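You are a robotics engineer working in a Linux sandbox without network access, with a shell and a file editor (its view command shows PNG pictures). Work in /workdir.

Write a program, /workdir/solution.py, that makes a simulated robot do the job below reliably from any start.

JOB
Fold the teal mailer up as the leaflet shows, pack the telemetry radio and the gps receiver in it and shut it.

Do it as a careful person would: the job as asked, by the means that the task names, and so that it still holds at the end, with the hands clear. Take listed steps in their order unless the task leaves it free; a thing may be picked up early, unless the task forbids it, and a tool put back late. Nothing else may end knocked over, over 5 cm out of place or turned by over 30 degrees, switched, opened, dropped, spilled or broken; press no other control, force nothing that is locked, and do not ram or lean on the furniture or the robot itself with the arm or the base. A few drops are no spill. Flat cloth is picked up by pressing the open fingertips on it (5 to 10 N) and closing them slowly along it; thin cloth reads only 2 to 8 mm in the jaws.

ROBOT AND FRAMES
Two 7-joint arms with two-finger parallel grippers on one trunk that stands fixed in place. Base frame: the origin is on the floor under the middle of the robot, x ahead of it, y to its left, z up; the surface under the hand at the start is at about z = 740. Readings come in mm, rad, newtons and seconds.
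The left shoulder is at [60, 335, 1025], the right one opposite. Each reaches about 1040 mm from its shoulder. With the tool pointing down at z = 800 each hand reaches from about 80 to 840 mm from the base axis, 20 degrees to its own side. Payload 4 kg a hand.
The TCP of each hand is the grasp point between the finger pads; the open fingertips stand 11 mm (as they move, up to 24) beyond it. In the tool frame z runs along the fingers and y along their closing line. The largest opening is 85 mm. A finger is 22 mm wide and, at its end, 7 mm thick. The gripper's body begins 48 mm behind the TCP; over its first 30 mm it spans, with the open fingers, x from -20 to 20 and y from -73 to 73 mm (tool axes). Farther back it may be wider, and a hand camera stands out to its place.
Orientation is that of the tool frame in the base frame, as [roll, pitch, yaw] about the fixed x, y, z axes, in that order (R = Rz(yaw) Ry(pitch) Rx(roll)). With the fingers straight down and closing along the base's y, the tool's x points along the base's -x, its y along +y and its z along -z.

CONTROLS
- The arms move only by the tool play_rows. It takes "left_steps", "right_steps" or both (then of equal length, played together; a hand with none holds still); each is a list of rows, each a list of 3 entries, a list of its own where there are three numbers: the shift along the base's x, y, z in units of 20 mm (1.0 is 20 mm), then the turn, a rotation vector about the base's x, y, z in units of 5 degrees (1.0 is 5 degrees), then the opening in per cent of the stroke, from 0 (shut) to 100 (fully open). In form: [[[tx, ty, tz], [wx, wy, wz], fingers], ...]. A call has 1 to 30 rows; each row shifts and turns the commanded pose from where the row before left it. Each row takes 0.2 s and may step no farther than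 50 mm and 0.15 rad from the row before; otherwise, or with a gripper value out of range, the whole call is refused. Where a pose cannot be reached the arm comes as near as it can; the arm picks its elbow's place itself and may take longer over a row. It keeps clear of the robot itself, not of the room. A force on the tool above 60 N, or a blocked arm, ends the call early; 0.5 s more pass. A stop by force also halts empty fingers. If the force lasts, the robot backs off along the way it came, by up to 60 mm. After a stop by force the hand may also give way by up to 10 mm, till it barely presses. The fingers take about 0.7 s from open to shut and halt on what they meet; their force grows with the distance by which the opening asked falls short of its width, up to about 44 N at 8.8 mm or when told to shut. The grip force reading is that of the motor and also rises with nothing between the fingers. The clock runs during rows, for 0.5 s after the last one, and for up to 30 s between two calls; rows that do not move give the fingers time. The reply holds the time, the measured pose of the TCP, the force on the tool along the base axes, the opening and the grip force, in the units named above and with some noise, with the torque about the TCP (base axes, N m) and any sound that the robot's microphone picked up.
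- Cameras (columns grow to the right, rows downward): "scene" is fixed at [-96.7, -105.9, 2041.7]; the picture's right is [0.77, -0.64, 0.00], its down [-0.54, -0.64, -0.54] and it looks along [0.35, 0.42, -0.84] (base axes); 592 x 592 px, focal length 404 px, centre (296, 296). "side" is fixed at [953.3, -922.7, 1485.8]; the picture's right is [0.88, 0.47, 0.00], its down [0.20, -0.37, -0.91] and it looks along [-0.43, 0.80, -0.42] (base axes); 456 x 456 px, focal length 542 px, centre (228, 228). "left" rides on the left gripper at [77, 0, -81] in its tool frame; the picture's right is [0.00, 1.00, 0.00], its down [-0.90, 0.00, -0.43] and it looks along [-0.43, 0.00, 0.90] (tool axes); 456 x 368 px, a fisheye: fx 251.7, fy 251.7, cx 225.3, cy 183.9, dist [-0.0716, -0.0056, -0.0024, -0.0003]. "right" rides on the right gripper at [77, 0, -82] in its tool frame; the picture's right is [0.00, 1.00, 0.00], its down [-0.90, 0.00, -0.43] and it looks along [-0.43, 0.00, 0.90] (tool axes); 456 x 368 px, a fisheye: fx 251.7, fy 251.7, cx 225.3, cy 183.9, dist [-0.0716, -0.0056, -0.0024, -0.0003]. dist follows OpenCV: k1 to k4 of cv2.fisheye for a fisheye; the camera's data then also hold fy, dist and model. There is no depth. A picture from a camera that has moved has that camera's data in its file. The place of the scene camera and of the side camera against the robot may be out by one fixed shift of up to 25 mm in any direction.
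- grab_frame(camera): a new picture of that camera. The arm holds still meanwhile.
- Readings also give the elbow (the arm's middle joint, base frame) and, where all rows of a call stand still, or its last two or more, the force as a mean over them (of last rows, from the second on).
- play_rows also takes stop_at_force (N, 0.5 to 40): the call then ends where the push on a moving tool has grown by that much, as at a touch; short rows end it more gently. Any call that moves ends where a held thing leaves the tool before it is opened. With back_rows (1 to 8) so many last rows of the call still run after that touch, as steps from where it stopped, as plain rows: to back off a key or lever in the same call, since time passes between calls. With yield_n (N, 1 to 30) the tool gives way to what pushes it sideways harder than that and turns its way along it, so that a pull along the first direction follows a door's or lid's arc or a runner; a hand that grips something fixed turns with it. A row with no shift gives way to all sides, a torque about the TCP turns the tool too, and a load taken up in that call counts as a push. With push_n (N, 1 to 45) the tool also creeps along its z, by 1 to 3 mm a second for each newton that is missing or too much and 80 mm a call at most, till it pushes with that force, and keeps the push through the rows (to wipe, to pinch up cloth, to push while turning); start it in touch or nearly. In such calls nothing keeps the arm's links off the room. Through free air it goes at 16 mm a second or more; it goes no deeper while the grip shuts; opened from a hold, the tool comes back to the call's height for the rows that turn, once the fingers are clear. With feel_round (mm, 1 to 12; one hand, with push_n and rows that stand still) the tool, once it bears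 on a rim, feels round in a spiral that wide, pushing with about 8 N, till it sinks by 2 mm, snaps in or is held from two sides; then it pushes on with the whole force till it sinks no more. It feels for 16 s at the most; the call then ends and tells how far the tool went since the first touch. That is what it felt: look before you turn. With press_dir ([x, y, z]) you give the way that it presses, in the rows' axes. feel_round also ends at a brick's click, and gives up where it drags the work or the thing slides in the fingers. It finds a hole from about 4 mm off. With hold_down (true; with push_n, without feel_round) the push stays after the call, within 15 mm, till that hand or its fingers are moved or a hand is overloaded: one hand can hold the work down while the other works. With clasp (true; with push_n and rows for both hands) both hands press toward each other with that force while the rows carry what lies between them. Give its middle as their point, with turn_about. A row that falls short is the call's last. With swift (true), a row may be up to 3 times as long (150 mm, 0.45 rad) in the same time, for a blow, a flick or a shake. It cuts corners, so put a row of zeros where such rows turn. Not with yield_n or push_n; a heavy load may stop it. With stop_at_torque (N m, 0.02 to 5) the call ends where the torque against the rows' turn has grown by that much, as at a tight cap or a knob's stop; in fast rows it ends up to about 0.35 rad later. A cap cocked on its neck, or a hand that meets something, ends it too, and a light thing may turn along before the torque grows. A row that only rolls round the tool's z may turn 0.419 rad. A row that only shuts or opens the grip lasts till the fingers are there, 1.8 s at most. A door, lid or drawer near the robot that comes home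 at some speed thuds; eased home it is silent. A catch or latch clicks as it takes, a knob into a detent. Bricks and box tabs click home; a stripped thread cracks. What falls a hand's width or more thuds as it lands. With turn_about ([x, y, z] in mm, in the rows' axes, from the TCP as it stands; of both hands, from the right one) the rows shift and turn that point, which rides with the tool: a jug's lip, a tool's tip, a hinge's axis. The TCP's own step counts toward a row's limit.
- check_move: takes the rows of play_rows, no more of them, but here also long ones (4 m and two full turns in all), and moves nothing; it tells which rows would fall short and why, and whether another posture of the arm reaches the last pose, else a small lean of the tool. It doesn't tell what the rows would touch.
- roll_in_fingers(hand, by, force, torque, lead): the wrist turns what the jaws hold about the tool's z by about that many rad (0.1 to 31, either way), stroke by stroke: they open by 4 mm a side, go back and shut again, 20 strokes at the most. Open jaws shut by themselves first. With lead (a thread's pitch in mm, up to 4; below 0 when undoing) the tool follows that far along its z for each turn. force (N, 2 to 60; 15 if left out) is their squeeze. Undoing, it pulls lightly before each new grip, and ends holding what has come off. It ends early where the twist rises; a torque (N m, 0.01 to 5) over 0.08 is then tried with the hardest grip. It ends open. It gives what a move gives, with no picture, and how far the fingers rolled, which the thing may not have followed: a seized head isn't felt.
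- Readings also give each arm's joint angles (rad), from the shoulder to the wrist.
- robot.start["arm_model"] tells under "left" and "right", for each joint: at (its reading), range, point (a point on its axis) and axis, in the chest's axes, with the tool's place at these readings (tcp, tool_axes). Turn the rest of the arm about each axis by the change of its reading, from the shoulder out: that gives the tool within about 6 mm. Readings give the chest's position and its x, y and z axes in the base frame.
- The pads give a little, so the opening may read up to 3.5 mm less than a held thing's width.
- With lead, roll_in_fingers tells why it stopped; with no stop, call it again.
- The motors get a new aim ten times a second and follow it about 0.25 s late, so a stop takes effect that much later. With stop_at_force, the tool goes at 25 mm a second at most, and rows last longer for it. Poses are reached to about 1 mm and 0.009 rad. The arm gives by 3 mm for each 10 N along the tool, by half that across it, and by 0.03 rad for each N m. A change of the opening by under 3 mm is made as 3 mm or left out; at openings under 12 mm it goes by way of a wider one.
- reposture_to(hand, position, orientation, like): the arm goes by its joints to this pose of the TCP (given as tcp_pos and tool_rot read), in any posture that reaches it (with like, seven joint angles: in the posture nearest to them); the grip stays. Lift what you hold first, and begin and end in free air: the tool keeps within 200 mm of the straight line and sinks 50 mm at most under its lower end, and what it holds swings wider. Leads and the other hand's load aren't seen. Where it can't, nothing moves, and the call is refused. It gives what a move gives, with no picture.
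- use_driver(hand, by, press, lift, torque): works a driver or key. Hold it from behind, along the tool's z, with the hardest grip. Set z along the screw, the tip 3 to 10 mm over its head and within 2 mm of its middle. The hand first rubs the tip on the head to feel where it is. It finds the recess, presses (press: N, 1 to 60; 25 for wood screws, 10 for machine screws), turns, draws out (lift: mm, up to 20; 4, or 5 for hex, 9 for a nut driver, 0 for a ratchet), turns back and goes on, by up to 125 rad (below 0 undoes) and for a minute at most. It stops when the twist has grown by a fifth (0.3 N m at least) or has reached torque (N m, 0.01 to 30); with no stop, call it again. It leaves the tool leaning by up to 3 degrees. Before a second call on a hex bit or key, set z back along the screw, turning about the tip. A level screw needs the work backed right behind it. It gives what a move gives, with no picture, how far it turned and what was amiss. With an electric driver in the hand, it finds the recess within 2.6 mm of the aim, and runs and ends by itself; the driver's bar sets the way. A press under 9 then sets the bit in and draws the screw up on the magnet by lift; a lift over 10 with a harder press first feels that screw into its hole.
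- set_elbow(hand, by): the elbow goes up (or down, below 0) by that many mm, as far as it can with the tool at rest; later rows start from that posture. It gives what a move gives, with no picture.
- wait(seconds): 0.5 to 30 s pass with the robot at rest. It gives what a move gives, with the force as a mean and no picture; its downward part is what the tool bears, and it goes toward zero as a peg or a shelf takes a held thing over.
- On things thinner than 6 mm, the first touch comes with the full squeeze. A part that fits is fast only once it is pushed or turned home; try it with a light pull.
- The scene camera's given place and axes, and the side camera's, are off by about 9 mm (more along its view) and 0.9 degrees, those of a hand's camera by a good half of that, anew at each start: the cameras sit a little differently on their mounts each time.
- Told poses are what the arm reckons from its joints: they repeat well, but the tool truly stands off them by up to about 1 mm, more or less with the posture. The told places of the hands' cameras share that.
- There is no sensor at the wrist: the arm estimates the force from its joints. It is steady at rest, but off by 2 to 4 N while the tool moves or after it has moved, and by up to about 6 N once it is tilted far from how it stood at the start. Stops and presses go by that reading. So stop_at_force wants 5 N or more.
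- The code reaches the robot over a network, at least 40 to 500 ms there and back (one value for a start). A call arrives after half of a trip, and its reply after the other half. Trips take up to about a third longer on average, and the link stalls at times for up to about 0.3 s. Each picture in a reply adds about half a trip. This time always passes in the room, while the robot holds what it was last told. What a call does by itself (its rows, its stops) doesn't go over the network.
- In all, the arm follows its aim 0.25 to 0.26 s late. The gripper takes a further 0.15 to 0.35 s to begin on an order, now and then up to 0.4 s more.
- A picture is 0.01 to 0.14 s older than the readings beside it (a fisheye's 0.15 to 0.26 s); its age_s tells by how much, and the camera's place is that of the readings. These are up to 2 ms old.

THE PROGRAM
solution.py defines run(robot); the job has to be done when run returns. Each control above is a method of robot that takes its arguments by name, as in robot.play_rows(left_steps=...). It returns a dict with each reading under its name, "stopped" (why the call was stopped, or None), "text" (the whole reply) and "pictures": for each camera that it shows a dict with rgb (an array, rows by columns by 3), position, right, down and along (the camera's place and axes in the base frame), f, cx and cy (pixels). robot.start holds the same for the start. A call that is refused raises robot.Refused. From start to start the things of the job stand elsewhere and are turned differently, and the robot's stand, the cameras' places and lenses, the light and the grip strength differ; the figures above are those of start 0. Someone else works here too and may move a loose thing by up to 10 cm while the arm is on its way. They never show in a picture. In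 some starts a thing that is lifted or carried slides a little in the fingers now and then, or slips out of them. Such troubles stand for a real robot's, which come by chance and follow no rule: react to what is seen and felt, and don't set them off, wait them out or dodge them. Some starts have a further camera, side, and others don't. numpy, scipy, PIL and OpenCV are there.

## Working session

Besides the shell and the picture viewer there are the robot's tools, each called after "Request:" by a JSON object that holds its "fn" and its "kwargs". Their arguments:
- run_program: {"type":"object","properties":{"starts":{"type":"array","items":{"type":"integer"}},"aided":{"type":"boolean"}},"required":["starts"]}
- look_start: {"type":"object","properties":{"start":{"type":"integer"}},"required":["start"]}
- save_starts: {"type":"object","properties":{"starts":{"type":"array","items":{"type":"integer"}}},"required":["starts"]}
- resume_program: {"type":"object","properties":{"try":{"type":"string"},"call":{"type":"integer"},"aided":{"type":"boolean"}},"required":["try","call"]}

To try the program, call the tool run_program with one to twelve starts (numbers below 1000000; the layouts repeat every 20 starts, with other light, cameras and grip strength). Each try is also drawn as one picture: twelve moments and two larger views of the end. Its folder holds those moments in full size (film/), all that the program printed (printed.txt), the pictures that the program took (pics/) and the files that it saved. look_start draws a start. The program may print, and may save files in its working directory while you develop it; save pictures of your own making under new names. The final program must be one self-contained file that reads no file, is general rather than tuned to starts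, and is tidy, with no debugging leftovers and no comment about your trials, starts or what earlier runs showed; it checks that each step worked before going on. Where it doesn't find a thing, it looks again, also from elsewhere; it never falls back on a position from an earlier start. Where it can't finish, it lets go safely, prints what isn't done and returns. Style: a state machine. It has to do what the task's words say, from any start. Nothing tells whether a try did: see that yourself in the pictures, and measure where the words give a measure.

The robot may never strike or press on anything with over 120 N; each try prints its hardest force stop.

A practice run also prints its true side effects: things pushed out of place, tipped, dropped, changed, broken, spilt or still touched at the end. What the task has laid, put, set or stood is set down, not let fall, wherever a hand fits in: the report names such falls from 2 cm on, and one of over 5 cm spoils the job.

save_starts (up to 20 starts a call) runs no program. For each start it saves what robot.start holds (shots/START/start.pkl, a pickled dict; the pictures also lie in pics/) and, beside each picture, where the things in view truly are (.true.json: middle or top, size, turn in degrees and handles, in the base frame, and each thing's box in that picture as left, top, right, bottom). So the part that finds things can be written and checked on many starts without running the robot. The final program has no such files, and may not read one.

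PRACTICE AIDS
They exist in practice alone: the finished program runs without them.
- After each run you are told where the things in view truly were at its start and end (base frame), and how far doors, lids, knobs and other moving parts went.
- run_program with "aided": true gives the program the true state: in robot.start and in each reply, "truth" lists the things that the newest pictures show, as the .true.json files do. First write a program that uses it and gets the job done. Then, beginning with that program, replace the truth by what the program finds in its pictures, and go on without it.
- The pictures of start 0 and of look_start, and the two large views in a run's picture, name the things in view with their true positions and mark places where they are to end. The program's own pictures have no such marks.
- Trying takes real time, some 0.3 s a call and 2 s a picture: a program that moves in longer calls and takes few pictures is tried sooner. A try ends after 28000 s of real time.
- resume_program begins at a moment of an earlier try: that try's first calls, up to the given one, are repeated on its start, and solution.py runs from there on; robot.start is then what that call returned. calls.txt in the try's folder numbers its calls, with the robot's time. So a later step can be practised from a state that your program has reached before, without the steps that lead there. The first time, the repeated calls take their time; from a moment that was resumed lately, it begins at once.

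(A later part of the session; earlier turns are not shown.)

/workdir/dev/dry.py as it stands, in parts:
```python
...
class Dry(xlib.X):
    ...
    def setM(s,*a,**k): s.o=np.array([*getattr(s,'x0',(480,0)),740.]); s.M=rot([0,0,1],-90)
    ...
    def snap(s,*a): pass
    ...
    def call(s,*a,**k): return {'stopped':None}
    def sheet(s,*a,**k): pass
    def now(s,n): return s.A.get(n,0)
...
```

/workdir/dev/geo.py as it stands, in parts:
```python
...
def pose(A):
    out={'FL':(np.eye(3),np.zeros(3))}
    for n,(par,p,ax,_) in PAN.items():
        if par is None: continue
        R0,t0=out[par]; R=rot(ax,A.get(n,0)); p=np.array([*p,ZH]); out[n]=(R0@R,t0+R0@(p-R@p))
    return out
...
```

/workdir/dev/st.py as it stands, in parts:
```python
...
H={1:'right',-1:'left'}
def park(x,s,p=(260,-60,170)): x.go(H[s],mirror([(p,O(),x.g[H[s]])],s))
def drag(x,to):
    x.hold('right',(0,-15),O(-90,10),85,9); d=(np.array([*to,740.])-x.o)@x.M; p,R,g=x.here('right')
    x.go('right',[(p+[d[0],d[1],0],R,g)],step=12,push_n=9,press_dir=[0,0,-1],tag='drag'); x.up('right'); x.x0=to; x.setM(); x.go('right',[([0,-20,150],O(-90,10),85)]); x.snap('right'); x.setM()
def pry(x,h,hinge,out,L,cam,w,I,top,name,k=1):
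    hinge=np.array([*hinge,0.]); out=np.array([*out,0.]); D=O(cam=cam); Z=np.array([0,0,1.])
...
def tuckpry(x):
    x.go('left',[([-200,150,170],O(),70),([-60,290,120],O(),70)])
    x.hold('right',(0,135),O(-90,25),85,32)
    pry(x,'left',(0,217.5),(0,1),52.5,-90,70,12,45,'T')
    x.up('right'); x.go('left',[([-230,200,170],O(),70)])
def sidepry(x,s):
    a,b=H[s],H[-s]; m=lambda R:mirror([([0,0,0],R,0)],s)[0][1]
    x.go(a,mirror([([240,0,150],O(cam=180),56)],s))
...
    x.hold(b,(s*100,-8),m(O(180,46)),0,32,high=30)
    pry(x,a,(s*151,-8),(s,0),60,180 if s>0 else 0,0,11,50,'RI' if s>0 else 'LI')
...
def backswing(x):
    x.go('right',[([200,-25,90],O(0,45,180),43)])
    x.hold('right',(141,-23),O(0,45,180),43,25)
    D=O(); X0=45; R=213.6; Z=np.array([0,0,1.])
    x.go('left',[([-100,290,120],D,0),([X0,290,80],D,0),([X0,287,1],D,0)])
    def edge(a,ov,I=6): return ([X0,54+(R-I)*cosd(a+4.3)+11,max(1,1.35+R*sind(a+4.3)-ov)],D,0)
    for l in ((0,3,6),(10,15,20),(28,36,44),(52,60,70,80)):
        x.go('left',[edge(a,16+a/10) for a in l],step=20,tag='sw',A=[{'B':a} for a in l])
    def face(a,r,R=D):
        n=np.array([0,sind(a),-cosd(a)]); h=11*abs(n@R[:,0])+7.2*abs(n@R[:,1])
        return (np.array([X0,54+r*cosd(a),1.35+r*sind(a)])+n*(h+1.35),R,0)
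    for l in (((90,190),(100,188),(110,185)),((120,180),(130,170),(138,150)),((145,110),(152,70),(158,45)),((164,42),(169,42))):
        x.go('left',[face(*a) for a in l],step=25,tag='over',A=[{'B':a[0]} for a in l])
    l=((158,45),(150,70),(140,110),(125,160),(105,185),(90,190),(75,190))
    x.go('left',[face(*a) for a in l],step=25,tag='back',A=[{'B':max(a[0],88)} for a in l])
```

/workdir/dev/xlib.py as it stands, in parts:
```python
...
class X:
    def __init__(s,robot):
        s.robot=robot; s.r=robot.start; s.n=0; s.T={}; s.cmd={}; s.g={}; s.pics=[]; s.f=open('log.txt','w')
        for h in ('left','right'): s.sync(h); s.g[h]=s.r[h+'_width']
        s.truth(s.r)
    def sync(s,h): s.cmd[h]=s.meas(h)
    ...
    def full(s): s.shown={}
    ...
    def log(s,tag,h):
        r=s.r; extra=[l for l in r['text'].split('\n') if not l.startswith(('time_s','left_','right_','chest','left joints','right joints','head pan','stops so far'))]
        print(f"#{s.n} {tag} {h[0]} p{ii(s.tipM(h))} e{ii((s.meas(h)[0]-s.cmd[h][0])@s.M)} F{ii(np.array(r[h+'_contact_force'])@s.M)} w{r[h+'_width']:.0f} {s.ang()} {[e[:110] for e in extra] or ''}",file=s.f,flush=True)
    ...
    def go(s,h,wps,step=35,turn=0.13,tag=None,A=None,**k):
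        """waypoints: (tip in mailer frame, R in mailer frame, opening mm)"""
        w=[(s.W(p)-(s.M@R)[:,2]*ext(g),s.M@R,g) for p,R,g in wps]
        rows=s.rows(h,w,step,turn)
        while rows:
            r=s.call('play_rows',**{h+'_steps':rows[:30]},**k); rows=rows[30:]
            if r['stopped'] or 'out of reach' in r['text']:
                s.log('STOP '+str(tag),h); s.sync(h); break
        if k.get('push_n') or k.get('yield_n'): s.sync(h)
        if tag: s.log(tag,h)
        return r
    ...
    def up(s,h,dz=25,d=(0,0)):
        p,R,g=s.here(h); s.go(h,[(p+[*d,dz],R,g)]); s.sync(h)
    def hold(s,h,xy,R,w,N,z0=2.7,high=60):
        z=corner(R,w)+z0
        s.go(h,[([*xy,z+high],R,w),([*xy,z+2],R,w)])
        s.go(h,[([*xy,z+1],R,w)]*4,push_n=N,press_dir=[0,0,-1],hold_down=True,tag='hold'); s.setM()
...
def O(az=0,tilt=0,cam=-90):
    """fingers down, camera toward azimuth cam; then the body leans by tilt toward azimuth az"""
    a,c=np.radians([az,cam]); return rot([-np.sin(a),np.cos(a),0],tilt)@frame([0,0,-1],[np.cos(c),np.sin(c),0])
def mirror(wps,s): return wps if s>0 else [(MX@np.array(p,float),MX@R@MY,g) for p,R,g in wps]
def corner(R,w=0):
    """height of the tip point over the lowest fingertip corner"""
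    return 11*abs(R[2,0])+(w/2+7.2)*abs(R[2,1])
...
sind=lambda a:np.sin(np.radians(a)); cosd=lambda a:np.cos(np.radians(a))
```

Request:
{"fn": "run_program", "kwargs": {"starts": [5], "aided": true}}

```text
start 5: the program ran to its end; ended at 54 s after 33 calls; force stops 0; side effects: spares mailer right side is still touched; spares mailer right roll is still touched; picture: runs/013_start5/film.png
truly, at the start (base frame, mm): teal mailer middle [502.0, 51.0, 741.0], turned -88.0 degrees; telemetry radio middle [673.0, 293.0, 748.0], turned 66.0 degrees; teal mailer inside top [506.0, 51.0, 743.0], turned -88.0 degrees; gps receiver middle [495.0, -283.0, 748.0], turned -111.0 degrees; teal mailer left inner wall middle [495.0, 234.0, 741.0], turned to 0.0 degrees (shut 90.0, open 0.0); teal mailer left wall top middle [496.0, 202.0, 741.0], turned to 0.0 degrees (shut 90.0, open 0.0); teal mailer left outer wall middle [498.0, 169.0, 741.0], turned to -0.0 degrees (shut 90.0, open 0.0); teal mailer left back ear middle [580.0, 163.0, 741.0], turned to 0.0 degrees (shut 90.0, open 0.0); teal mailer left front ear middle [416.0, 156.0, 741.0], turned to -0.0 degrees (shut 90.0, open 0.0); teal mailer left lid wing middle [664.0, 156.0, 741.0], turned to 0.0 degrees (shut 90.0, open 0.0); teal mailer right inner wall middle [509.0, -132.0, 741.0], turned to 0.0 degrees (shut 90.0, open 0.0); teal mailer back wall middle [586.0, 54.0, 741.0], turned to -0.0 degrees (shut 90.0, open 0.0); teal mailer front wall middle [419.0, 48.0, 741.0], turned to 0.0 degrees (shut 90.0, open 0.0); teal mailer right wall top middle [508.0, -100.0, 741.0], turned to 0.0 degrees (shut 90.0, open 0.0); teal mailer right outer wall middle [507.0, -67.0, 741.0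], turned to -0.0 degrees (shut 90.0, open 0.0); teal mailer lid middle [668.0, 57.0, 741.0], turned to -0.0 degrees (shut 90.0, open 0.0)
truly, at the end (base frame, mm): teal mailer middle [428.0, 73.0, 742.0], turned -91.0 degrees; telemetry radio middle [673.0, 293.0, 748.0], turned 66.0 degrees; teal mailer inside top [432.0, 73.0, 743.0], turned -91.0 degrees; gps receiver middle [495.0, -283.0, 748.0], turned -111.0 degrees; teal mailer right wall top middle [425.0, -78.0, 741.0], turned to 0.5 degrees (shut 90.0, open 0.0); teal mailer right inner wall middle [424.0, -110.0, 742.0], turned to 0.0 degrees (shut 90.0, open 0.0); teal mailer right outer wall middle [425.0, -45.0, 741.0], turned to -0.1 degrees (shut 90.0, open 0.0); teal mailer right front ear middle [343.0, -34.0, 742.0], turned to 1.0 degrees (shut 90.0, open 0.0); teal mailer tuck flap middle [463.0, 73.0, 926.0], turned to 20.0 degrees (shut 90.0, open 0.0); teal mailer right back ear middle [487.0, -36.0, 769.0], turned to -8.3 degrees (shut 90.0, open 0.0); teal mailer lid middle [483.0, 72.0, 852.0], turned to 17.3 degrees (shut 90.0, open 0.0); teal mailer right lid wing middle [481.0, -26.0, 852.0], turned to 0.2 degrees (shut 90.0, open 0.0); teal mailer front wall middle [344.0, 75.0, 742.0], turned to 0.1 degrees (shut 90.0, open 0.0); teal mailer back wall middle [486.0, 72.0, 771.0], turned to 81.1 degrees (shut 90.0, open 0.0); teal mailer left lid wing middle [485.0, 171.0, 852.0], turned to 0.1 degrees (shut 90.0, open 0.0); teal mailer left back ear middle [491.0, 180.0, 769.0], turned to -8.3 degrees (shut 90.0, open 0.0)
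truly, parts that move: teal mailer left inner wall turns from 90 (shut) to 0 (open) degrees: 0 at the start, 0 to 0 on the way, 0 at the end; teal mailer left wall top turns from 90 (shut) to 0 (open) degrees: 0 at the start, 0 to 0 on the way, 0 at the end; teal mailer left outer wall turns from 90 (shut) to 0 (open) degrees: -0 at the start, -0 to -0 on the way, 0 at the end; teal mailer left back ear turns from 90 (shut) to 0 (open) degrees: 0 at the start, -20.2 to 0.1 on the way, -8.3 at the end; teal mailer left front ear turns from 90 (shut) to 0 (open) degrees: -0 at the start, -0 to -0 on the way, 0 at the end; teal mailer left lid wing turns from 90 (shut) to 0 (open) degrees: 0 at the start, 0 to 0.1 on the way, 0.1 at the end; teal mailer right inner wall turns from 90 (shut) to 0 (open) degrees: 0 at the start, 0 to 0 on the way, 0 at the end; teal mailer back wall turns from 90 (shut) to 0 (open) degrees: -0 at the start, -0 to 147.2 on the way, 81.1 at the end
```

```bash
cd /workdir && ./ll 1 220
```

```text
#3 hold r p(0,-15,4) e(0,0,0) F(3,-3,10) w86  |d-0,-0,0 y-0 t0 
#4 drag r p(-32,-103,5) e(0,0,0) F(1,3,12) w86  |d-25,-77,0 y-2 t0 
#10 hold r p(-1,135,7) e(0,0,0) F(9,-9,29) w86  |d0,1,1 y1 t0 
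#12 edge l p(-2,280,6) e(-2,10,7) F(3,18,-1) w70 T=6 |d-0,-2,1 y1 t0 
#13 lift l p(-2,264,40) e(-2,6,7) F(-1,9,5) w71 T=47 |d-0,-2,1 y1 t0 
#14 off l p(0,286,103) e(0,-1,0) F(1,1,-2) w70 T=19 |d-0,-2,1 y1 t0 
#20 hold r p(140,-23,10) e(0,0,0) F(3,0,23) w44  |d0,-0,1 y-0 t0 
#22 sw l p(44,271,25) e(-1,2,2) F(-1,3,-1) w0 B=1 LID=3 T=32 |d-1,-1,1 y-0 t0 
#23 sw l p(45,255,72) e(0,0,0) F(-2,2,-1) w0 B=10 LID=10 T=33 |d-1,-1,2 y-0 t1 
#24 sw l p(47,203,141) e(2,0,0) F(0,2,0) w0 B=30 LID=15 |d-1,-1,1 y-0 t0 
#25 sw l p(46,85,191) e(1,-1,1) F(1,0,1) w0 B=71 LID=12 T=28 |d-1,-1,1 y-0 t0 
#26 over l p(46,2,180) e(1,0,1) F(0,2,1) w0 B=99 LID=10 T=25 |d-1,-1,1 y-0 t0 
#27 over l p(46,-52,109) e(1,0,1) F(0,-1,-2) w0 B=133 LID=7 T=21 |d-1,-1,1 y-0 t0 
#28 over l p(49,6,38) e(4,-8,15) F(-2,-18,32) w0 B=143 LBE=-10 LID=38 RBE=-10 |d0,6,0 y-1 t0 
#29 over l p(49,5,34) e(4,-9,22) F(-5,-22,47) w0 B=147 LBE=-20 LID=34 RBE=-20 |d0,6,0 y-1 t0 
#30 back l p(45,114,182) e(0,0,0) F(0,-1,0) w0 B=81 LBE=-8 LID=17 RBE=-8 |d0,6,1 y-1 t0 
#33 end r p(139,-21,10) e(0,2,0) F(1,2,24) w44 B=81 LBE=-8 LID=17 RBE=-8 T=20 |d0,6,1 y-1 t0 
```

```bash
cd /workdir && cat > solution.py <<'EOF'
import sys; sys.path.insert(0,'/workdir/dev')
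from st import *
def run(robot):
    x=X(robot); x.g['left']=0; x.g['right']=43; x.snap('scene'); x.setM(); D=O(); X0=45
    def face(a,r,R=D):
        n=np.array([0,sind(a),-cosd(a)]); h=11*abs(n@R[:,0])+7.2*abs(n@R[:,1])
        return (np.array([X0,54+r*cosd(a),1.35+r*sind(a)])+n*(h+1.35),R,0)
    def back():
        x.go('left',[face(*a) for a in ((125,160),(105,185),(90,190),(70,190),(60,190))],step=25,tag='back'); x.full(); x.log('rest','left')
    def fwd(a=138,r=150): x.go('left',[face(*b) for b in ((75,190),(90,190),(105,185),(125,165),(a,r))],step=25,tag='fwd')
    x.log('start','left'); back()
    fwd(); back()
    fwd(); x.call('wait',seconds=5); x.log('w5','left'); back()
    fwd(); x.call('wait',seconds=20); x.log('w20','left'); back()
    x.call('wait',seconds=15); x.log('idle','left')
    fwd(150,150); back()
    fwd(160,150); x.snap('side'); x.call('wait',seconds=5); back()
    x.sheet()
EOF
```

```text
(no output)
```

Request:
{"fn": "resume_program", "kwargs": {"try": "runs/013_start5", "call": 27, "aided": true}}

```text
start 5: the program ran to its end; ended at 128 s after 17 calls; force stops 0; side effects: spares mailer right side is still touched; spares mailer right roll is still touched; picture: runs/014_start5/film.png
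truly, at the start (base frame, mm): teal mailer middle [502.0, 51.0, 741.0], turned -88.0 degrees; telemetry radio middle [673.0, 293.0, 748.0], turned 66.0 degrees; teal mailer inside top [506.0, 51.0, 743.0], turned -88.0 degrees; gps receiver middle [495.0, -283.0, 748.0], turned -111.0 degrees; teal mailer left inner wall middle [495.0, 234.0, 741.0], turned to 0.0 degrees (shut 90.0, open 0.0); teal mailer left wall top middle [496.0, 202.0, 741.0], turned to 0.0 degrees (shut 90.0, open 0.0); teal mailer left outer wall middle [498.0, 169.0, 741.0], turned to -0.0 degrees (shut 90.0, open 0.0); teal mailer left back ear middle [580.0, 163.0, 741.0], turned to 0.0 degrees (shut 90.0, open 0.0); teal mailer left front ear middle [416.0, 156.0, 741.0], turned to -0.0 degrees (shut 90.0, open 0.0); teal mailer left lid wing middle [664.0, 156.0, 741.0], turned to 0.0 degrees (shut 90.0, open 0.0); teal mailer right inner wall middle [509.0, -132.0, 741.0], turned to 0.0 degrees (shut 90.0, open 0.0); teal mailer back wall middle [586.0, 54.0, 741.0], turned to -0.0 degrees (shut 90.0, open 0.0); teal mailer front wall middle [419.0, 48.0, 741.0], turned to 0.0 degrees (shut 90.0, open 0.0); teal mailer right wall top middle [508.0, -100.0, 741.0], turned to 0.0 degrees (shut 90.0, open 0.0); teal mailer right outer wall middle [507.0, -67.0, 741.0], turned to -0.0 degrees (shut 90.0, open 0.0); teal mailer lid middle [668.0, 57.0, 741.0], turned to -0.0 degrees (shut 90.0, open 0.0)
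truly, at the end (base frame, mm): teal mailer middle [421.0, 74.0, 742.0], turned -90.0 degrees; telemetry radio middle [673.0, 293.0, 748.0], turned 66.0 degrees; teal mailer inside top [425.0, 74.0, 743.0], turned -90.0 degrees; gps receiver middle [495.0, -283.0, 748.0], turned -111.0 degrees; teal mailer right wall top middle [422.0, -77.0, 741.0], turned to 0.4 degrees (shut 90.0, open 0.0); teal mailer right inner wall middle [422.0, -109.0, 742.0], turned to -0.0 degrees (shut 90.0, open 0.0); teal mailer right outer wall middle [422.0, -44.0, 741.0], turned to -0.1 degrees (shut 90.0, open 0.0); teal mailer right front ear middle [340.0, -36.0, 742.0], turned to 1.0 degrees (shut 90.0, open 0.0); teal mailer right back ear middle [480.0, -34.0, 769.0], turned to -1.0 degrees (shut 90.0, open 0.0); teal mailer right lid wing middle [475.0, -24.0, 852.0], turned to 0.2 degrees (shut 90.0, open 0.0); teal mailer tuck flap middle [453.0, 74.0, 926.0], turned to 20.3 degrees (shut 90.0, open 0.0); teal mailer lid middle [474.0, 74.0, 852.0], turned to 16.9 degrees (shut 90.0, open 0.0); teal mailer front wall middle [338.0, 73.0, 742.0], turned to 0.1 degrees (shut 90.0, open 0.0); teal mailer back wall middle [479.0, 74.0, 771.0], turned to 82.4 degrees (shut 90.0, open 0.0); teal mailer left lid wing middle [473.0, 173.0, 852.0], turned to 0.1 degrees (shut 90.0, open 0.0); teal mailer left back ear middle [478.0, 183.0, 769.0], turned to -1.0 degrees (shut 90.0, open 0.0)
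truly, parts that move: teal mailer left inner wall turns from 90 (shut) to 0 (open) degrees: 0 at the start, 0 to 0 on the way, 0 at the end; teal mailer left wall top turns from 90 (shut) to 0 (open) degrees: 0 at the start, 0 to 0 on the way, 0 at the end; teal mailer left outer wall turns from 90 (shut) to 0 (open) degrees: -0 at the start, -0 to -0 on the way, 0 at the end; teal mailer left back ear turns from 90 (shut) to 0 (open) degrees: 0 at the start, -1.1 to 0.1 on the way, -1 at the end; teal mailer left front ear turns from 90 (shut) to 0 (open) degrees: -0 at the start, -0 to -0 on the way, 0 at the end; teal mailer left lid wing turns from 90 (shut) to 0 (open) degrees: 0 at the start, 0 to 0.1 on the way, 0.1 at the end; teal mailer right inner wall turns from 90 (shut) to 0 (open) degrees: 0 at the start, 0 to 0 on the way, -0 at the end; teal mailer back wall turns from 90 (shut) to 0 (open) degrees: -0 at the start, -0 to 138 on the way, 82.4 at the end
```

```bash
cd /workdir && ./ll 1 220 | grep -v " back "
```

```text
#1 start l p(46,-51,109) e(0,0,0) F(0,-1,-2) w0 B=133 LID=7 T=21 |d-0,-0,1 y-0 t0 
#2 rest l p(44,159,160) e(-1,0,0) F(0,0,0) w0 B=66 LID=1 T=21 |d-0,-0,1 y-0 t0 
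#3 fwd l p(44,-52,108) e(-1,0,0) F(1,1,-1) w0 B=134 LID=7 |d-0,-0,1 y-0 t0 
#4 rest l p(44,158,160) e(-1,0,0) F(0,-3,0) w0 B=69 LID=1 T=20 |d-0,-0,1 y-0 t0 
#5 fwd l p(44,-52,108) e(-1,0,0) F(1,1,-1) w0 B=134 LID=6 |d-0,-0,1 y-0 t0 
#6 w5 l p(44,-52,108) e(-1,0,0) F(1,1,-1) w0  |d-0,-0,1 y-0 t0 
#7 rest l p(45,158,160) e(0,0,-1) F(0,0,-1) w0 B=76 LID=1 T=20 |d-0,-0,1 y-0 t0 
#8 fwd l p(44,-52,108) e(-1,0,0) F(0,1,1) w0 B=134 LID=6 |d-0,-0,1 y-0 t0 
#9 w20 l p(44,-52,108) e(-1,0,0) F(0,1,1) w0  |d-0,-0,1 y-0 t0 
#10 rest l p(44,158,160) e(-1,0,-1) F(-1,-1,-1) w0 B=78 LID=1 T=20 |d-0,-0,1 y-0 t0 
#11 idle l p(44,158,160) e(-1,0,0) F(0,0,-1) w0  |d-0,-0,1 y-0 t0 
#12 fwd l p(44,-72,82) e(-1,0,0) F(2,3,0) w0 B=138 LID=20 RBE=-3 |d-0,-0,1 y-0 t0 
#13 rest l p(44,158,160) e(-1,0,-1) F(0,0,0) w0 B=79 LID=6 T=20 |d-0,-0,1 y-0 t0 
#14 fwd l p(45,-85,58) e(0,0,0) F(1,-1,0) w0 B=138 LID=34 RBE=-4 |d-0,-0,1 y-0 t0 
#17 rest l p(45,158,160) e(0,0,-1) F(1,0,0) w0 B=82 LID=17 T=20 |d-0,-0,1 y-0 t0 
```

```bash
cd /workdir && python3 - <<'EOF'
s=open('dev/st.py').read()
i=s.index("    for l in (((90,190)")
s=s[:i]+'''    l=((90,190),(100,188),(110,185),(120,160),(126,110),(130,70),(135,46))
    x.go('left',[face(*a) for a in l],step=25,tag='over',A=[{'B':a[0]} for a in l])
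    x.go('left',[face(150,46)],step=5,tag='press',A={'B':140}); x.call('wait',seconds=6); x.log('held','left')
    l=((130,60),(122,110),(115,160),(103,185),(90,190),(72,190))
    x.go('left',[face(*a) for a in l],step=25,tag='back',A=[{'B':max(a[0],84)} for a in l])
    x.go('left',[([X0,130,250],D,0),([-200,60,250],D,0),([-240,-60,170],D,0)],A={'B':84,'LID':3}); x.up('right',40); x.go('right',[([200,-40,150],O(),85)])
import geo
Z=np.array([0,0,1.])
def sup(R,n,w=0): return 11*abs(n@R[:,0])+(w/2+7.2)*abs(n@R[:,1])
def touch(A,name,xy,R,gap=0):
    Q,t=geo.pose(A)[name]; n=-Q[:,2]; return (Q@np.array([*xy,1.35])+t+n*(sup(R,n)+1.35+gap),R,0)
def floorhold(x,s,N=25):
    R=mirror([([0,0,0],O(0,28),0)],s)[0][1]; x.go(H[s],[([s*110,0,130],R,0)]); x.hold(H[s],(s*55,8),R,0,N)
def front(x):
    x.go('left',[([-60,-135,150],O(),70)])
    floorhold(x,1,32)
    pry(x,'left',(-14,-54),(0,-1),58.5,-90,70,14,42,'F')
    R=O(-90,12); X0=-35
    x.go('left',[([X0,-140,60],R,0),([X0,-128,corner(R)+1],R,0)])
    def edge(a,ov,I=4): return ([X0,-54-(58.5-I)*cosd(a)-11+ov*sind(12),max(corner(R)+1,1.35+58.5*sind(a)-ov)],R,0)
    l=(14,25,40,55,70)
    x.go('left',[edge(a,14) for a in l],step=10,tag='sw',A=[{'F':a} for a in l])
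    l=(85,100,115,130)
    x.go('left',[touch({'F':a},'F',(X0,-100),R) for a in l],step=12,tag='over',A=[{'F':a} for a in l])
    x.go('left',[touch({'F':150},'F',(X0,-100),R)],step=5,tag='press',A={'F':140}); x.call('wait',seconds=6); x.log('held','left')
    l=(130,110,90,70)
    x.go('left',[touch({'F':a},'F',(X0,-100),R) for a in l]+[([X0-60,-110,120],O(),0)],step=15,tag='back',A=[{'F':max(a,84)} for a in l+(0,)])
    x.up('right',70)
def ears(x,s):
    h=H[s]; S='R' if s>0 else 'L'; A={'F':x.now('F'),'B':x.now('B')}
    def be(e,gap=0): return touch({**A,'RBE':e},'RBE',(117,54+18),O(10-e/3,38),gap)
    p,R,_=be(0,10)
    x.go(h,mirror([(p+[120,-40,110],R,0),(p+[60,10,50],R,0),(p,R,0)],s))
    for l in ((0,20,40,60),(80,100,120),(140,155,168)): x.go(h,mirror([be(e) for e in l],s),step=10,tag='be',A=[{S+'BE':e} for e in l])
    x.call('wait',seconds=4); l=(150,125,100,75,60)
    x.go(h,mirror([be(e) for e in l]+[(be(60)[0]+[60,-20,70],O(0,20),0)],s),step=15,tag='beoff',A=[{S+'BE':max(e,90)} for e in l+(0,)])
    def fe(e,gap=0): return touch({**A,'RFE':e},'RFE',(117,-54-22),O(0,8),gap)
    p,R,_=fe(0,10)
    x.go(h,mirror([(p+[20,-10,80],R,0),(p,R,0)],s))
    for l in ((0,20,40,60),(80,100,120),(140,155,168)): x.go(h,mirror([fe(e) for e in l],s),step=10,tag='fe',A=[{S+'FE':e} for e in l])
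    x.call('wait',seconds=4); l=(150,125,100,75,60)
    x.go(h,mirror([fe(e) for e in l]+[(fe(60)[0]+[30,-10,80],O(),0)],s),step=15,tag='feoff',A=[{S+'FE':max(e,90)} for e in l+(0,)])
def roll(x,s,phi0=20):
    h=H[s]; S='R' if s>0 else 'L'
    ch=lambda o,f,S='R':{S+'O':o,S+'T':f/2,S+'I':f/2}
    def edge(o,ov=14,I=5,t=25):
        R=O(0,t); Q,tt=geo.pose(ch(o,phi0))['RI']; p=Q@np.array([211-I,0,0])+tt+R[:,2]*ov+np.array([cosd(t),0,-sind(t)])*8
        p[2]=max(p[2],corner(R)+1); return (p,R,0)
    p,R,_=edge(0,I=-12)
    x.go(h,mirror([(p+[10,0,120],R,0),(p+[5,0,20],R,0),(p,R,0)],s))
    for l in ((0,5,10),(20,30,40)): x.go(h,mirror([edge(o) for o in l],s),step=10,tag='sw',A=[ch(o,phi0,S) for o in l])
    def inner(o,f,t,r=45):
        Q,tt=geo.pose(ch(o,f))['RI']; n=-Q[:,2]; return Q@np.array([154.2+r,0,1.35])+tt+n*(1.35+3.6*abs(n@[cosd(t),0,-sind(t)]))
    def one(o,f,t,w): return (inner(o,f,t)+np.array([cosd(t),0,-sind(t)])*(w/2+3.6),O(0,t),w)
    def two(f,zo):
        t=30
        for _ in range(4):
            pi=inner(90,f,t); po=np.array([89.7+3.6*cosd(t),0,zo]); d=po-pi; t=np.degrees(np.arctan2(-d[2],d[0]))
        return ((pi+po)/2,O(0,t),np.linalg.norm(d)-7.2)
    l=((52,20,30,0),(65,20,38,0),(78,20,46,20),(90,22,52,40))
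    x.go(h,mirror([one(*a) for a in l],s),step=10,tag='up',A=[ch(*a[:2],S) for a in l])
    x.go(h,mirror([one(90,35,55,55),two(50,45)],s),step=6,tag='in',A=[ch(90,35,S),ch(90,50,S)]); x.snap('side')
    for l in (((65,42),(80,38),(95,35)),((110,33),(125,31),(140,27)),((152,22),(164,18)),((175,16),)):
        x.go(h,mirror([two(*a) for a in l],s),step=4,tag='down',A=[ch(90,a[0],S) for a in l])
    x.snap('side')
    p,R,w=two(180,16)
    x.go(h,mirror([(p,O(),0)]*4,s),tag='squeeze',A=ch(90,180,S))
    x.go(h,mirror([(p,O(),30)]*3+[(p+[0,0,70],O(),30)],s),tag='free'); x.snap('side',h); x.full(); x.log('rest',h)
'''
s=s.replace("(s*100,-8)","(s*100,0)").replace("(s*151,-8)","(s*151,0)")
s=s.replace("x.go(b,mirror([([60,0,90],O(180,46),0)],s))","x.go(b,mirror([([-20,0,130],O(180,46),0),([80,0,90],O(180,46),0)],s))")
s=s.replace("x.up(b); x.go(b,mirror([([-160,-30,150],O(),0)],s)); x.go(a,mirror([([250,0,150],O(),0)],s))","x.up(b,70); x.go(b,mirror([([-160,-30,150],O(),0)],s)); x.go(a,mirror([([220,-30,150],O(),0)],s))")
open('dev/st.py','w').write(s)
EOF
cat > solution.py <<'EOF'
import sys; sys.path.insert(0,'/workdir/dev')
from st import *
def run(robot):
    x=X(robot); x.setM()
    park(x,-1); drag(x,(410,80))
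    tuckpry(x); x.snap('left'); x.setM()
    backswing(x); drag(x,(490,0))
    front(x); x.snap('scene'); x.setM()
    sidepry(x,1); x.snap('scene'); x.setM(); sidepry(x,-1); x.snap('scene'); x.setM()
    floorhold(x,1); ears(x,-1); x.snap('side','left'); x.setM(); x.full(); x.log('ears','left')
    roll(x,-1)
    x.sheet()
EOF
python3 dev/dry.py back | awk '{o=""; for(i=1;i<=NF;i++) if($i !~ /:pad/) o=o" "$i; if (o ~ /:|HAND|UNRE|lim/) print o}'
```

```text
 back l0 [45. 23. 54.] T:cam4.0
 drag r0 [80. 65. 6.] B:kn+-7.3 LID:body-24.7 T:wrist-20.4 RBE:back--4.7 RW:body-25.1
 r0 [80. 65. 31.] B:back+-4.8 LID:body-23.7 T:wrist-22.8 RW:body-23.8
 l0 [ -60 -135 150] HAND wrist/bump -33
 edge l0 [ -14. -110. -0.] HAND out-/cam 24
 edge l1 [ -14. -110. -0.] HAND out-/cam 24
 lift l0 [ -14. -109. 5.] HAND out-/cam 24
 lift l1 [ -14. -109. 10.] HAND out-/cam 24
 lift l2 [ -14. -107. 15.] HAND out-/cam 25
 lift l3 [ -14. -106. 20.] HAND out-/cam 25
 lift l4 [ -14. -104. 25.] HAND out-/cam 25
 lift l5 [ -14. -101. 30.] HAND out-/cam 25
 lift l6 [-14. -98. 34.] HAND out-/cam 25
 press l0 [-35. -17. 28.] HAND out-/out+ 20
 l1 [80 0 90] T:wrist5.9
 edge r0 [211. 0. -0.] HAND cam/out- 25
 edge r1 [211. 0. -0.] HAND cam/out- 25
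 l0 [100. -0. 79.] T:wrist5.9
 r1 [-80. 0. 90.] T:wrist5.9
 edge l0 [-211. 0. -0.] HAND cam/out+ 25
 edge l1 [-211. 0. -0.] HAND cam/out+ 25
 r0 [-100. 0. 79.] T:wrist5.9
 be l0 [-117. 68. 18.] LW:out--0.5
 be l1 [-120. 58. 19.] LW:out--3.8
 be l2 [-118. 46. 20.] LW:out-3.9
 l1 [-117. -79. 21.] LFE:in-2.6
 fe l2 [-119. -47. 24.] LFE:back--0.0
 fe l3 [-112. -35. 25.] LFE:back-0.0
 fe l0 [-101. -27. 26.] LFE:back--0.3
 fe l1 [-90. -23. 27.] LFE:back-0.2
 fe l2 [-56. -37. 25.] F:in+3.8
 feoff l2 [-90. -23. 27.] LFE:back-0.2
 sw l1 [-203. 0. 13.] LI:back--4.0
 sw l2 [-200. 0. 23.] LI:back--4.4
 sw l0 [-192. 0. 41.] LI:back--4.5
 sw l1 [-180. 0. 58.] LI:back--3.6
 sw l2 [-166. 0. 73.] LI:back--2.7
 up l0 [-150. 0. 93.] LI:back-0.1
 down l0 [-83. 0. 16.] LT:kn+2.4
 squeeze l0 [-85. 0. 16.] LT:kn--2.5
 squeeze l1 [-85. 0. 16.] LT:kn--2.5
 squeeze l2 [-85. 0. 16.] LT:kn--2.5
 squeeze l3 [-85. 0. 16.] LT:kn--2.5
```

```bash
cd /workdir && python3 - <<'EOF'
s=open('dev/st.py').read()
s=s.replace("O(10-e/3,38)","O(10-e/3,max(38,48-e/8))")
s=s.replace("((152,22),(164,18)),((175,16),)","((152,25),(164,23)),((175,22),)").replace("two(180,16)","two(180,22); p[2]=22")
s=s.replace("def two(f,zo):\n        t=30","def two(f,zo):\n        t=30; r=min(45,45-(f-135)/7)").replace("pi=inner(90,f,t)","pi=inner(90,f,t,r)")
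s=s.replace("x.snap('right'); x.setM()\ndef pry","x.snap('right'); x.setM(); x.go('right',[([170,-40,150],O(),85)])\ndef pry")
open('dev/st.py','w').write(s)
EOF
cat > dryf <<'EOF'
#!/bin/bash
cd /workdir; python3 dev/dry.py $1 | awk '{o=""; for(i=1;i<=NF;i++) if($i !~ /:pad|:back/) o=o" "$i; if (o ~ /:|HAND .* (-|[0-9]$|1[0-9]$)|UNRE|lim/) print o}'
EOF
chmod +x dryf; ./dryf back
```

```text
 back l0 [45. 23. 54.] T:cam4.0
 drag r0 [80. 65. 6.] B:kn+-7.3 LID:body-24.7 T:wrist-20.4 RW:body-25.1
 r0 [80. 65. 31.] LID:body-23.7 T:wrist-22.8 RW:body-23.8
 l1 [80 0 90] T:wrist5.9
 l0 [100. -0. 79.] T:wrist5.9
 r1 [-80. 0. 90.] T:wrist5.9
 r0 [-100. 0. 79.] T:wrist5.9
 l0 [-237. 38. 127.] j7lim
 l1 [-117. -79. 21.] LFE:in-2.6
 fe l2 [-56. -37. 25.] F:in+3.8
```

Request:
{"fn": "run_program", "kwargs": {"starts": [5], "aided": true}}

```text
start 5: the program ran to its end; ended at 230 s after 112 calls; force stops 0; side effects: spares mailer is still touched; picture: runs/015_start5/film.png
truly, at the start (base frame, mm): teal mailer middle [502.0, 51.0, 741.0], turned -88.0 degrees; telemetry radio middle [673.0, 293.0, 748.0], turned 66.0 degrees; teal mailer inside top [506.0, 51.0, 743.0], turned -88.0 degrees; gps receiver middle [495.0, -283.0, 748.0], turned -111.0 degrees; teal mailer left inner wall middle [495.0, 234.0, 741.0], turned to 0.0 degrees (shut 90.0, open 0.0); teal mailer left wall top middle [496.0, 202.0, 741.0], turned to 0.0 degrees (shut 90.0, open 0.0); teal mailer left outer wall middle [498.0, 169.0, 741.0], turned to -0.0 degrees (shut 90.0, open 0.0); teal mailer left back ear middle [580.0, 163.0, 741.0], turned to 0.0 degrees (shut 90.0, open 0.0); teal mailer left front ear middle [416.0, 156.0, 741.0], turned to -0.0 degrees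 (shut 90.0, open 0.0); teal mailer left lid wing middle [664.0, 156.0, 741.0], turned to 0.0 degrees (shut 90.0, open 0.0); teal mailer right inner wall middle [509.0, -132.0, 741.0], turned to 0.0 degrees (shut 90.0, open 0.0); teal mailer back wall middle [586.0, 54.0, 741.0], turned to -0.0 degrees (shut 90.0, open 0.0); teal mailer front wall middle [419.0, 48.0, 741.0], turned to 0.0 degrees (shut 90.0, open 0.0); teal mailer right wall top middle [508.0, -100.0, 741.0], turned to 0.0 degrees (shut 90.0, open 0.0); teal mailer right outer wall middle [507.0, -67.0, 741.0], turned to -0.0 degrees (shut 90.0, open 0.0); teal mailer lid middle [668.0, 57.0, 741.0], turned to -0.0 degrees (shut 90.0, open 0.0)
truly, at the end (base frame, mm): teal mailer middle [502.0, 17.0, 741.0], turned -91.0 degrees; telemetry radio middle [673.0, 293.0, 748.0], turned 66.0 degrees; teal mailer inside top [506.0, 17.0, 743.0], turned -91.0 degrees; gps receiver middle [495.0, -283.0, 748.0], turned -111.0 degrees; teal mailer right outer wall middle [500.0, -101.0, 742.0], turned to 0.0 degrees (shut 90.0, open 0.0); teal mailer left inner wall middle [505.0, 152.0, 811.0], turned to 60.5 degrees (shut 90.0, open 0.0); teal mailer right back ear middle [567.0, -93.0, 767.0], turned to -6.4 degrees (shut 90.0, open 0.0); teal mailer right front ear middle [437.0, -90.0, 768.0], turned to -0.8 degrees (shut 90.0, open 0.0); teal mailer left front ear middle [463.0, 100.0, 776.0], turned to 95.9 degrees (shut 90.0, open 0.0); teal mailer left back ear middle [547.0, 108.0, 776.0], turned to 74.2 degrees (shut 90.0, open 0.0); teal mailer back wall middle [567.0, 16.0, 769.0], turned to 69.0 degrees (shut 90.0, open 0.0); teal mailer left wall top middle [505.0, 155.0, 780.0], turned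 to 1.0 degrees (shut 90.0, open 0.0); teal mailer right wall top middle [499.0, -134.0, 742.0], turned to 0.1 degrees (shut 90.0, open 0.0); teal mailer left outer wall middle [504.0, 129.0, 760.0], turned to 37.9 degrees (shut 90.0, open 0.0); teal mailer left lid wing middle [597.0, 114.0, 846.0], turned to 0.1 degrees (shut 90.0, open 0.0); teal mailer front wall middle [439.0, 18.0, 769.0], turned to 71.2 degrees (shut 90.0, open 0.0)
truly, parts that move: teal mailer left inner wall turns from 90 (shut) to 0 (open) degrees: 0 at the start, 0 to 102 on the way, 60.5 at the end; teal mailer left wall top turns from 90 (shut) to 0 (open) degrees: 0 at the start, 0 to 14.7 on the way, 1 at the end; teal mailer left outer wall turns from 90 (shut) to 0 (open) degrees: -0 at the start, -0 to 73.4 on the way, 37.9 at the end; teal mailer left back ear turns from 90 (shut) to 0 (open) degrees: 0 at the start, -20.4 to 161 on the way, 74.2 at the end; teal mailer left front ear turns from 90 (shut) to 0 (open) degrees: -0 at the start, -12.6 to 168 on the way, 95.9 at the end; teal mailer left lid wing turns from 90 (shut) to 0 (open) degrees: 0 at the start, 0 to 0.1 on the way, 0.1 at the end; teal mailer right inner wall turns from 90 (shut) to 0 (open) degrees: 0 at the start, 0 to 48 on the way, 19.5 at the end; teal mailer back wall turns from 90 (shut) to 0 (open) degrees: -0 at the start, -0 to 145.3 on the way, 69 at the end
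```

```bash
cd /workdir && ./ll 1 200 | tail -n +11
```

```text
#26 sw l p(46,85,190) e(1,-1,0) F(1,1,1) w0 B=70 LID=13 T=30 |d-0,-1,1 y0 t0 
#27 over l p(45,28,42) e(0,0,1) F(0,0,4) w0 B=134 LID=2 T=20 |d-0,-1,1 y0 t0 
#28 press l p(46,24,37) e(0,6,7) F(-3,8,12) w0 B=140 LBE=-6 RBE=-6 |d-0,-1,1 y0 t0 
#29 held l p(46,21,34) e(0,3,3) F(-1,5,7) w0 B=145 LBE=-20 RBE=-20 |d-0,-1,1 y0 t0 
#30 back l p(45,123,178) e(1,-1,0) F(0,0,0) w0 B=84 LBE=-6 RBE=-6 |d-0,-1,1 y0 t0 
#32 STOP None r p(141,-24,40) e(0,-1,-9) F(2,1,2) w43  |d-0,-1,1 y0 t0 ['stopped in row 2 (right hand): the held thing left the tool; the commanded pose is now the measured one']
#35 hold r p(0,-16,4) e(0,0,0) F(3,-2,10) w86  |d-0,-1,0 y0 t0 
#36 drag r p(72,55,4) e(0,0,0) F(-2,-2,8) w86 B=79 |d59,68,0 y2 t0 
#44 hold r p(55,8,3) e(0,0,0) F(7,-6,30) w0  |d-0,0,0 y0 t0 
#46 edge l p(-14,-117,0) e(0,-7,1) F(-2,-12,3) w70  |d-1,7,-0 y-1 t0 
#47 lift l p(-15,-106,34) e(-1,-7,0) F(-2,-11,2) w70 F=34 |d-1,8,-0 y-1 t0 
#48 off l p(-13,-128,105) e(1,0,1) F(-1,-1,0) w70 F=11 |d-1,8,-0 y-1 t0 
#50 sw l p(-34,-82,43) e(1,-2,1) F(-1,-4,-1) w0 F=62 |d-1,8,-0 y-1 t0 
#51 over l p(-33,-31,43) e(2,0,2) F(2,-4,0) w0 F=121 |d-1,8,-0 y-1 t0 
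#52 press l p(-33,-18,33) e(2,-1,4) F(1,-6,5) w0 F=140 LFE=-8 RFE=-8 |d-1,8,-0 y-1 t0 
#53 held l p(-33,-17,32) e(2,-1,4) F(2,-4,4) w0 F=141 LFE=-13 RFE=-13 |d-1,8,-0 y-1 t0 
#54 back l p(-94,-110,121) e(1,0,1) F(0,-2,-1) w0 F=82 LFE=-1 RFE=-1 |d-1,8,-0 y-1 t0 
#60 hold l p(101,0,7) e(0,0,0) F(-8,-6,31) w0  |d0,-0,1 y0 t0 
#62 edge r p(222,0,0) e(11,0,1) F(16,-1,4) w0  |d1,1,1 y0 t0 
#63 lift r p(200,0,46) e(6,0,5) F(12,-2,10) w0 RI=48 RT=5 |d1,1,1 y0 t0 
#64 off r p(223,1,111) e(0,1,0) F(0,0,0) w0 RI=20 RT=0 |d1,1,1 y0 t0 
#72 hold r p(-100,1,6) e(0,0,0) F(12,-6,32) w0  |d-0,0,1 y0 t0 
#74 edge l p(-222,0,0) e(-11,0,1) F(-15,0,5) w0  |d0,0,1 y1 t0 
#75 lift l p(-195,0,40) e(-1,0,-1) F(0,0,1) w0 LI=45 LT=15 |d0,1,1 y1 t0 
#76 off l p(-224,0,111) e(0,0,0) F(0,1,-1) w0 LI=18 LT=0 |d0,1,1 y1 t0 
#83 hold r p(55,8,3) e(0,0,0) F(7,-6,24) w0  |d0,1,0 y0 t0 
#85 be l p(-113,37,23) e(-1,1,0) F(-1,2,-1) w0 B=84 LBE=54 |d0,0,0 y0 t0 
#86 be l p(-79,26,26) e(-1,1,1) F(-1,0,1) w0 B=80 LBE=114 |d0,0,0 y0 t0 
#87 be l p(-56,42,22) e(0,0,0) F(-1,0,-1) w0 B=69 LBE=161 |d-1,0,0 y0 t0 
#89 beoff l p(-172,16,94) e(0,0,1) F(2,0,-1) w0 B=68 LBE=92 |d-1,0,0 y0 t0 
#91 fe l p(-114,-36,26) e(-2,0,0) F(-2,-2,-1) w0 F=93 LFE=50 |d-1,3,0 y-2 t0 
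#92 fe l p(-80,-23,28) e(0,0,0) F(1,2,0) w0 F=81 LFE=129 |d-1,4,0 y-2 t0 
#93 fe l p(-56,-37,26) e(0,1,0) F(0,0,-1) w0 F=71 LFE=168 |d-1,4,0 y-2 t0 
#95 feoff l p(-142,-46,106) e(0,0,0) F(-1,-2,-2) w0 LFE=98 |d-1,4,0 y-2 t0 
#97 ears l p(-140,-54,106) e(0,0,0) F(-1,-2,-2) w0 B=68 F=71 LFE=98 LI=18 RBE=-6 RI=20 |d0,0,0 y-0 t0 
#99 sw l p(-200,0,23) e(0,0,0) F(0,-1,-1) w0 LBE=92 LI=32 LO=4 LT=6 |d1,0,0 y-0 t0 
#100 sw l p(-166,0,73) e(0,0,0) F(-1,-1,-2) w0 LI=36 LO=30 LT=9 |d1,0,0 y-0 t0 
#101 up l p(-88,0,94) e(-1,0,3) F(-3,-2,6) w41 LI=30 LO=73 LT=8 |d1,0,0 y-0 t0 
#102 in l p(-73,1,77) e(0,1,5) F(-2,-1,8) w66 LI=44 LT=14 |d1,0,0 y-0 t0 
#104 down l p(-66,0,53) e(0,0,2) F(0,-1,3) w60 LI=79 LO=70 |d1,0,0 y-0 t0 
#105 down l p(-70,0,35) e(2,0,5) F(2,0,7) w46 LBE=89 LFE=96 LI=100 LO=65 LT=11 |d1,0,0 y-0 t0 
#106 down l p(-77,1,31) e(2,1,5) F(0,-2,8) w47 LBE=80 LO=60 |d1,0,0 y-0 t0 
#107 down l p(-80,1,29) e(3,1,4) F(3,1,6) w46 LBE=75 LI=102 LO=58 |d1,0,0 y-0 t0 
#109 squeeze l p(-81,1,29) e(3,1,4) F(3,0,6) w46  |d1,0,0 y-0 t0 
#110 STOP free l p(-85,1,87) e(0,1,-5) F(1,0,0) w32 B=69 LI=61 LO=38 LT=1 |d1,0,0 y-0 t0 ['stopped in row 6 (left hand): the held thing left the tool; the commanded pose is now the measured one']
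#110 free l p(-85,1,87) e(0,0,0) F(1,0,0) w32  |d1,0,0 y-0 t0 ['stopped in row 6 (left hand): the held thing left the tool; the commanded pose is now the measured one']
#112 rest l p(-85,1,87) e(0,0,0) F(1,0,0) w32 B=69 F=71 LBE=74 LFE=96 LI=60 LO=38 RBE=-6 |d1,0,0 y-0 t0 ['stopped in row 6 (left hand): the held thing left the tool; the commanded pose is now the meas
```

```bash
cd /workdir && ls runs/015_start5/pics | tail -12 && python3 - <<'EOF'
import cv2,glob,numpy as np
fs=sorted(glob.glob('/workdir/runs/015_start5/pics/*side.png'))[-4:]
ims=[cv2.resize(cv2.imread(f)[190:380,120:340],None,fx=2.2,fy=2.2,interpolation=cv2.INTER_CUBIC) for f in fs]
cv2.imwrite('/workdir/v/a.png',np.hstack(ims))
EOF
```

```text
121_side.json
121_side.png
122_left.json
122_left.png
129_side.json
129_side.png
135_side.json
135_side.png
139_side.json
139_side.png
140_left.json
140_left.png
```

View /workdir/v/a.png

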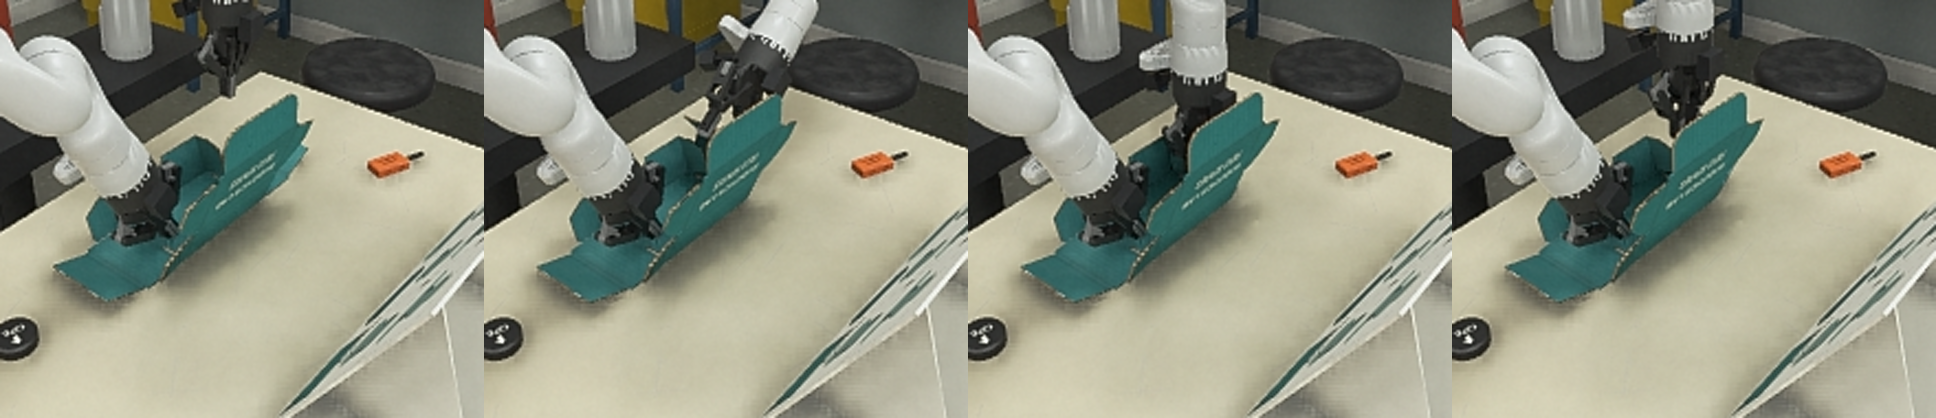

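```bash
cd /workdir && python3 - <<'EOF'
s=open('dev/st.py').read()
i=s.index("def roll(")
s=s[:i]+'''def roll(x,s,phi0=20):
    h=H[s]; S='R' if s>0 else 'L'
    def ch(o,f,S='R'): t=min(f/5,12)+max(0,f-140)*1.95; return {S+'O':o,S+'T':t,S+'I':f-t}
    def edge(o,ov=14,I=5,t=25):
        R=O(0,t); Q,tt=geo.pose(ch(o,phi0))['RI']; p=Q@np.array([211-I,0,0])+tt+R[:,2]*ov+np.array([cosd(t),0,-sind(t)])*8
        p[2]=max(p[2],corner(R)+1); return (p,R,0)
    p,R,_=edge(0,I=-12)
    x.go(h,mirror([(p+[10,0,120],R,0),(p+[5,0,20],R,0),(p,R,0)],s))
    l=(0,5,10,20,30,40); x.go(h,mirror([edge(o) for o in l],s),step=10,tag='sw',A=[ch(o,phi0,S) for o in l])
    def inner(o,f,t,r=43):
        Q,tt=geo.pose(ch(o,f))['RI']; n=-Q[:,2]; return Q@np.array([154.2+r,0,1.35])+tt+n*(1.35+3.6*abs(n@[cosd(t),0,-sind(t)]))
    def one(o,f,t,w,r=43): return (inner(o,f,t,r)+np.array([cosd(t),0,-sind(t)])*(w/2+3.6),O(0,t),w)
    def two(f,zo,r=43):
        t=30
        for _ in range(4):
            pi=inner(90,f,t,r); po=np.array([89.7+3.6*cosd(t),0,zo]); d=po-pi; t=np.degrees(np.arctan2(-d[2],d[0]))
        return ((pi+po)/2,O(0,t),np.linalg.norm(d)-7.2)
    l=((52,30,28,0,38),(62,36,28,20,36),(68,40,28,45,36),(72,42,28,72,36))
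    x.go(h,mirror([one(*a) for a in l],s),step=6,tag='up',A=[ch(*a[:2],S) for a in l])
    l=((76,45,42,72,38),(82,50,54,72,40))
    x.go(h,mirror([one(*a) for a in l]+[two(60,28)],s),step=6,tag='in',A=[ch(*a[:2],S) for a in l]+[ch(90,60,S)]); x.snap(H[-s])
    for l in (((75,31),(90,33)),((105,33),(120,31)),((135,29),(148,27,41)),((160,25,40),),((170,23,39),)):
        x.go(h,mirror([two(*a) for a in l],s),step=4,tag='down',A=[ch(90,a[0],S) for a in l])
    x.snap(H[-s])
    p=np.array([85.,0,22])
    x.go(h,mirror([(p,O(),0)]*4,s),tag='squeeze',A=ch(90,180,S))
    x.go(h,mirror([(p,O(),30)]*4,s),tag='open'); x.go(h,mirror([(p+[0,0,70],O(),30)],s),tag='free'); x.snap('side',H[-s]); x.full(); x.log('rest',h)
'''
open('dev/st.py','w').write(s)
s=open('dev/xlib.py').read()
s=s.replace("s.sync(h); s.g[h]=s.r[h+'_width']","s.sync(h); s.g[h]=min(85,round(s.r[h+'_width']))")
s=s.replace("""                s.log('STOP '+str(tag),h); s.sync(h); break""","""                if 'held thing left' in r['text']:
                    s.sync(h); s.g[h]=wps[-1][2]; return s.go(h,wps[-1:],step,turn,tag,**k)
                s.log('STOP '+str(tag),h); s.sync(h); break""")
open('dev/xlib.py','w').write(s)
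EOF
cat > solution.py <<'EOF'
import sys; sys.path.insert(0,'/workdir/dev')
from st import *
def run(robot):
    x=X(robot); x.snap('scene'); x.setM(); x.A={'B':84,'F':84,'LFE':90,'LBE':90}
    roll(x,-1)
    x.sheet()
EOF
./dryf; sed -n 93,97p runs/015_start5/calls.txt
```

```text
93 195.2 s play_rows
94 199.8 s wait
95 202.9 s play_rows
96 203.0 s grab_frame
97 203.1 s grab_frame
```

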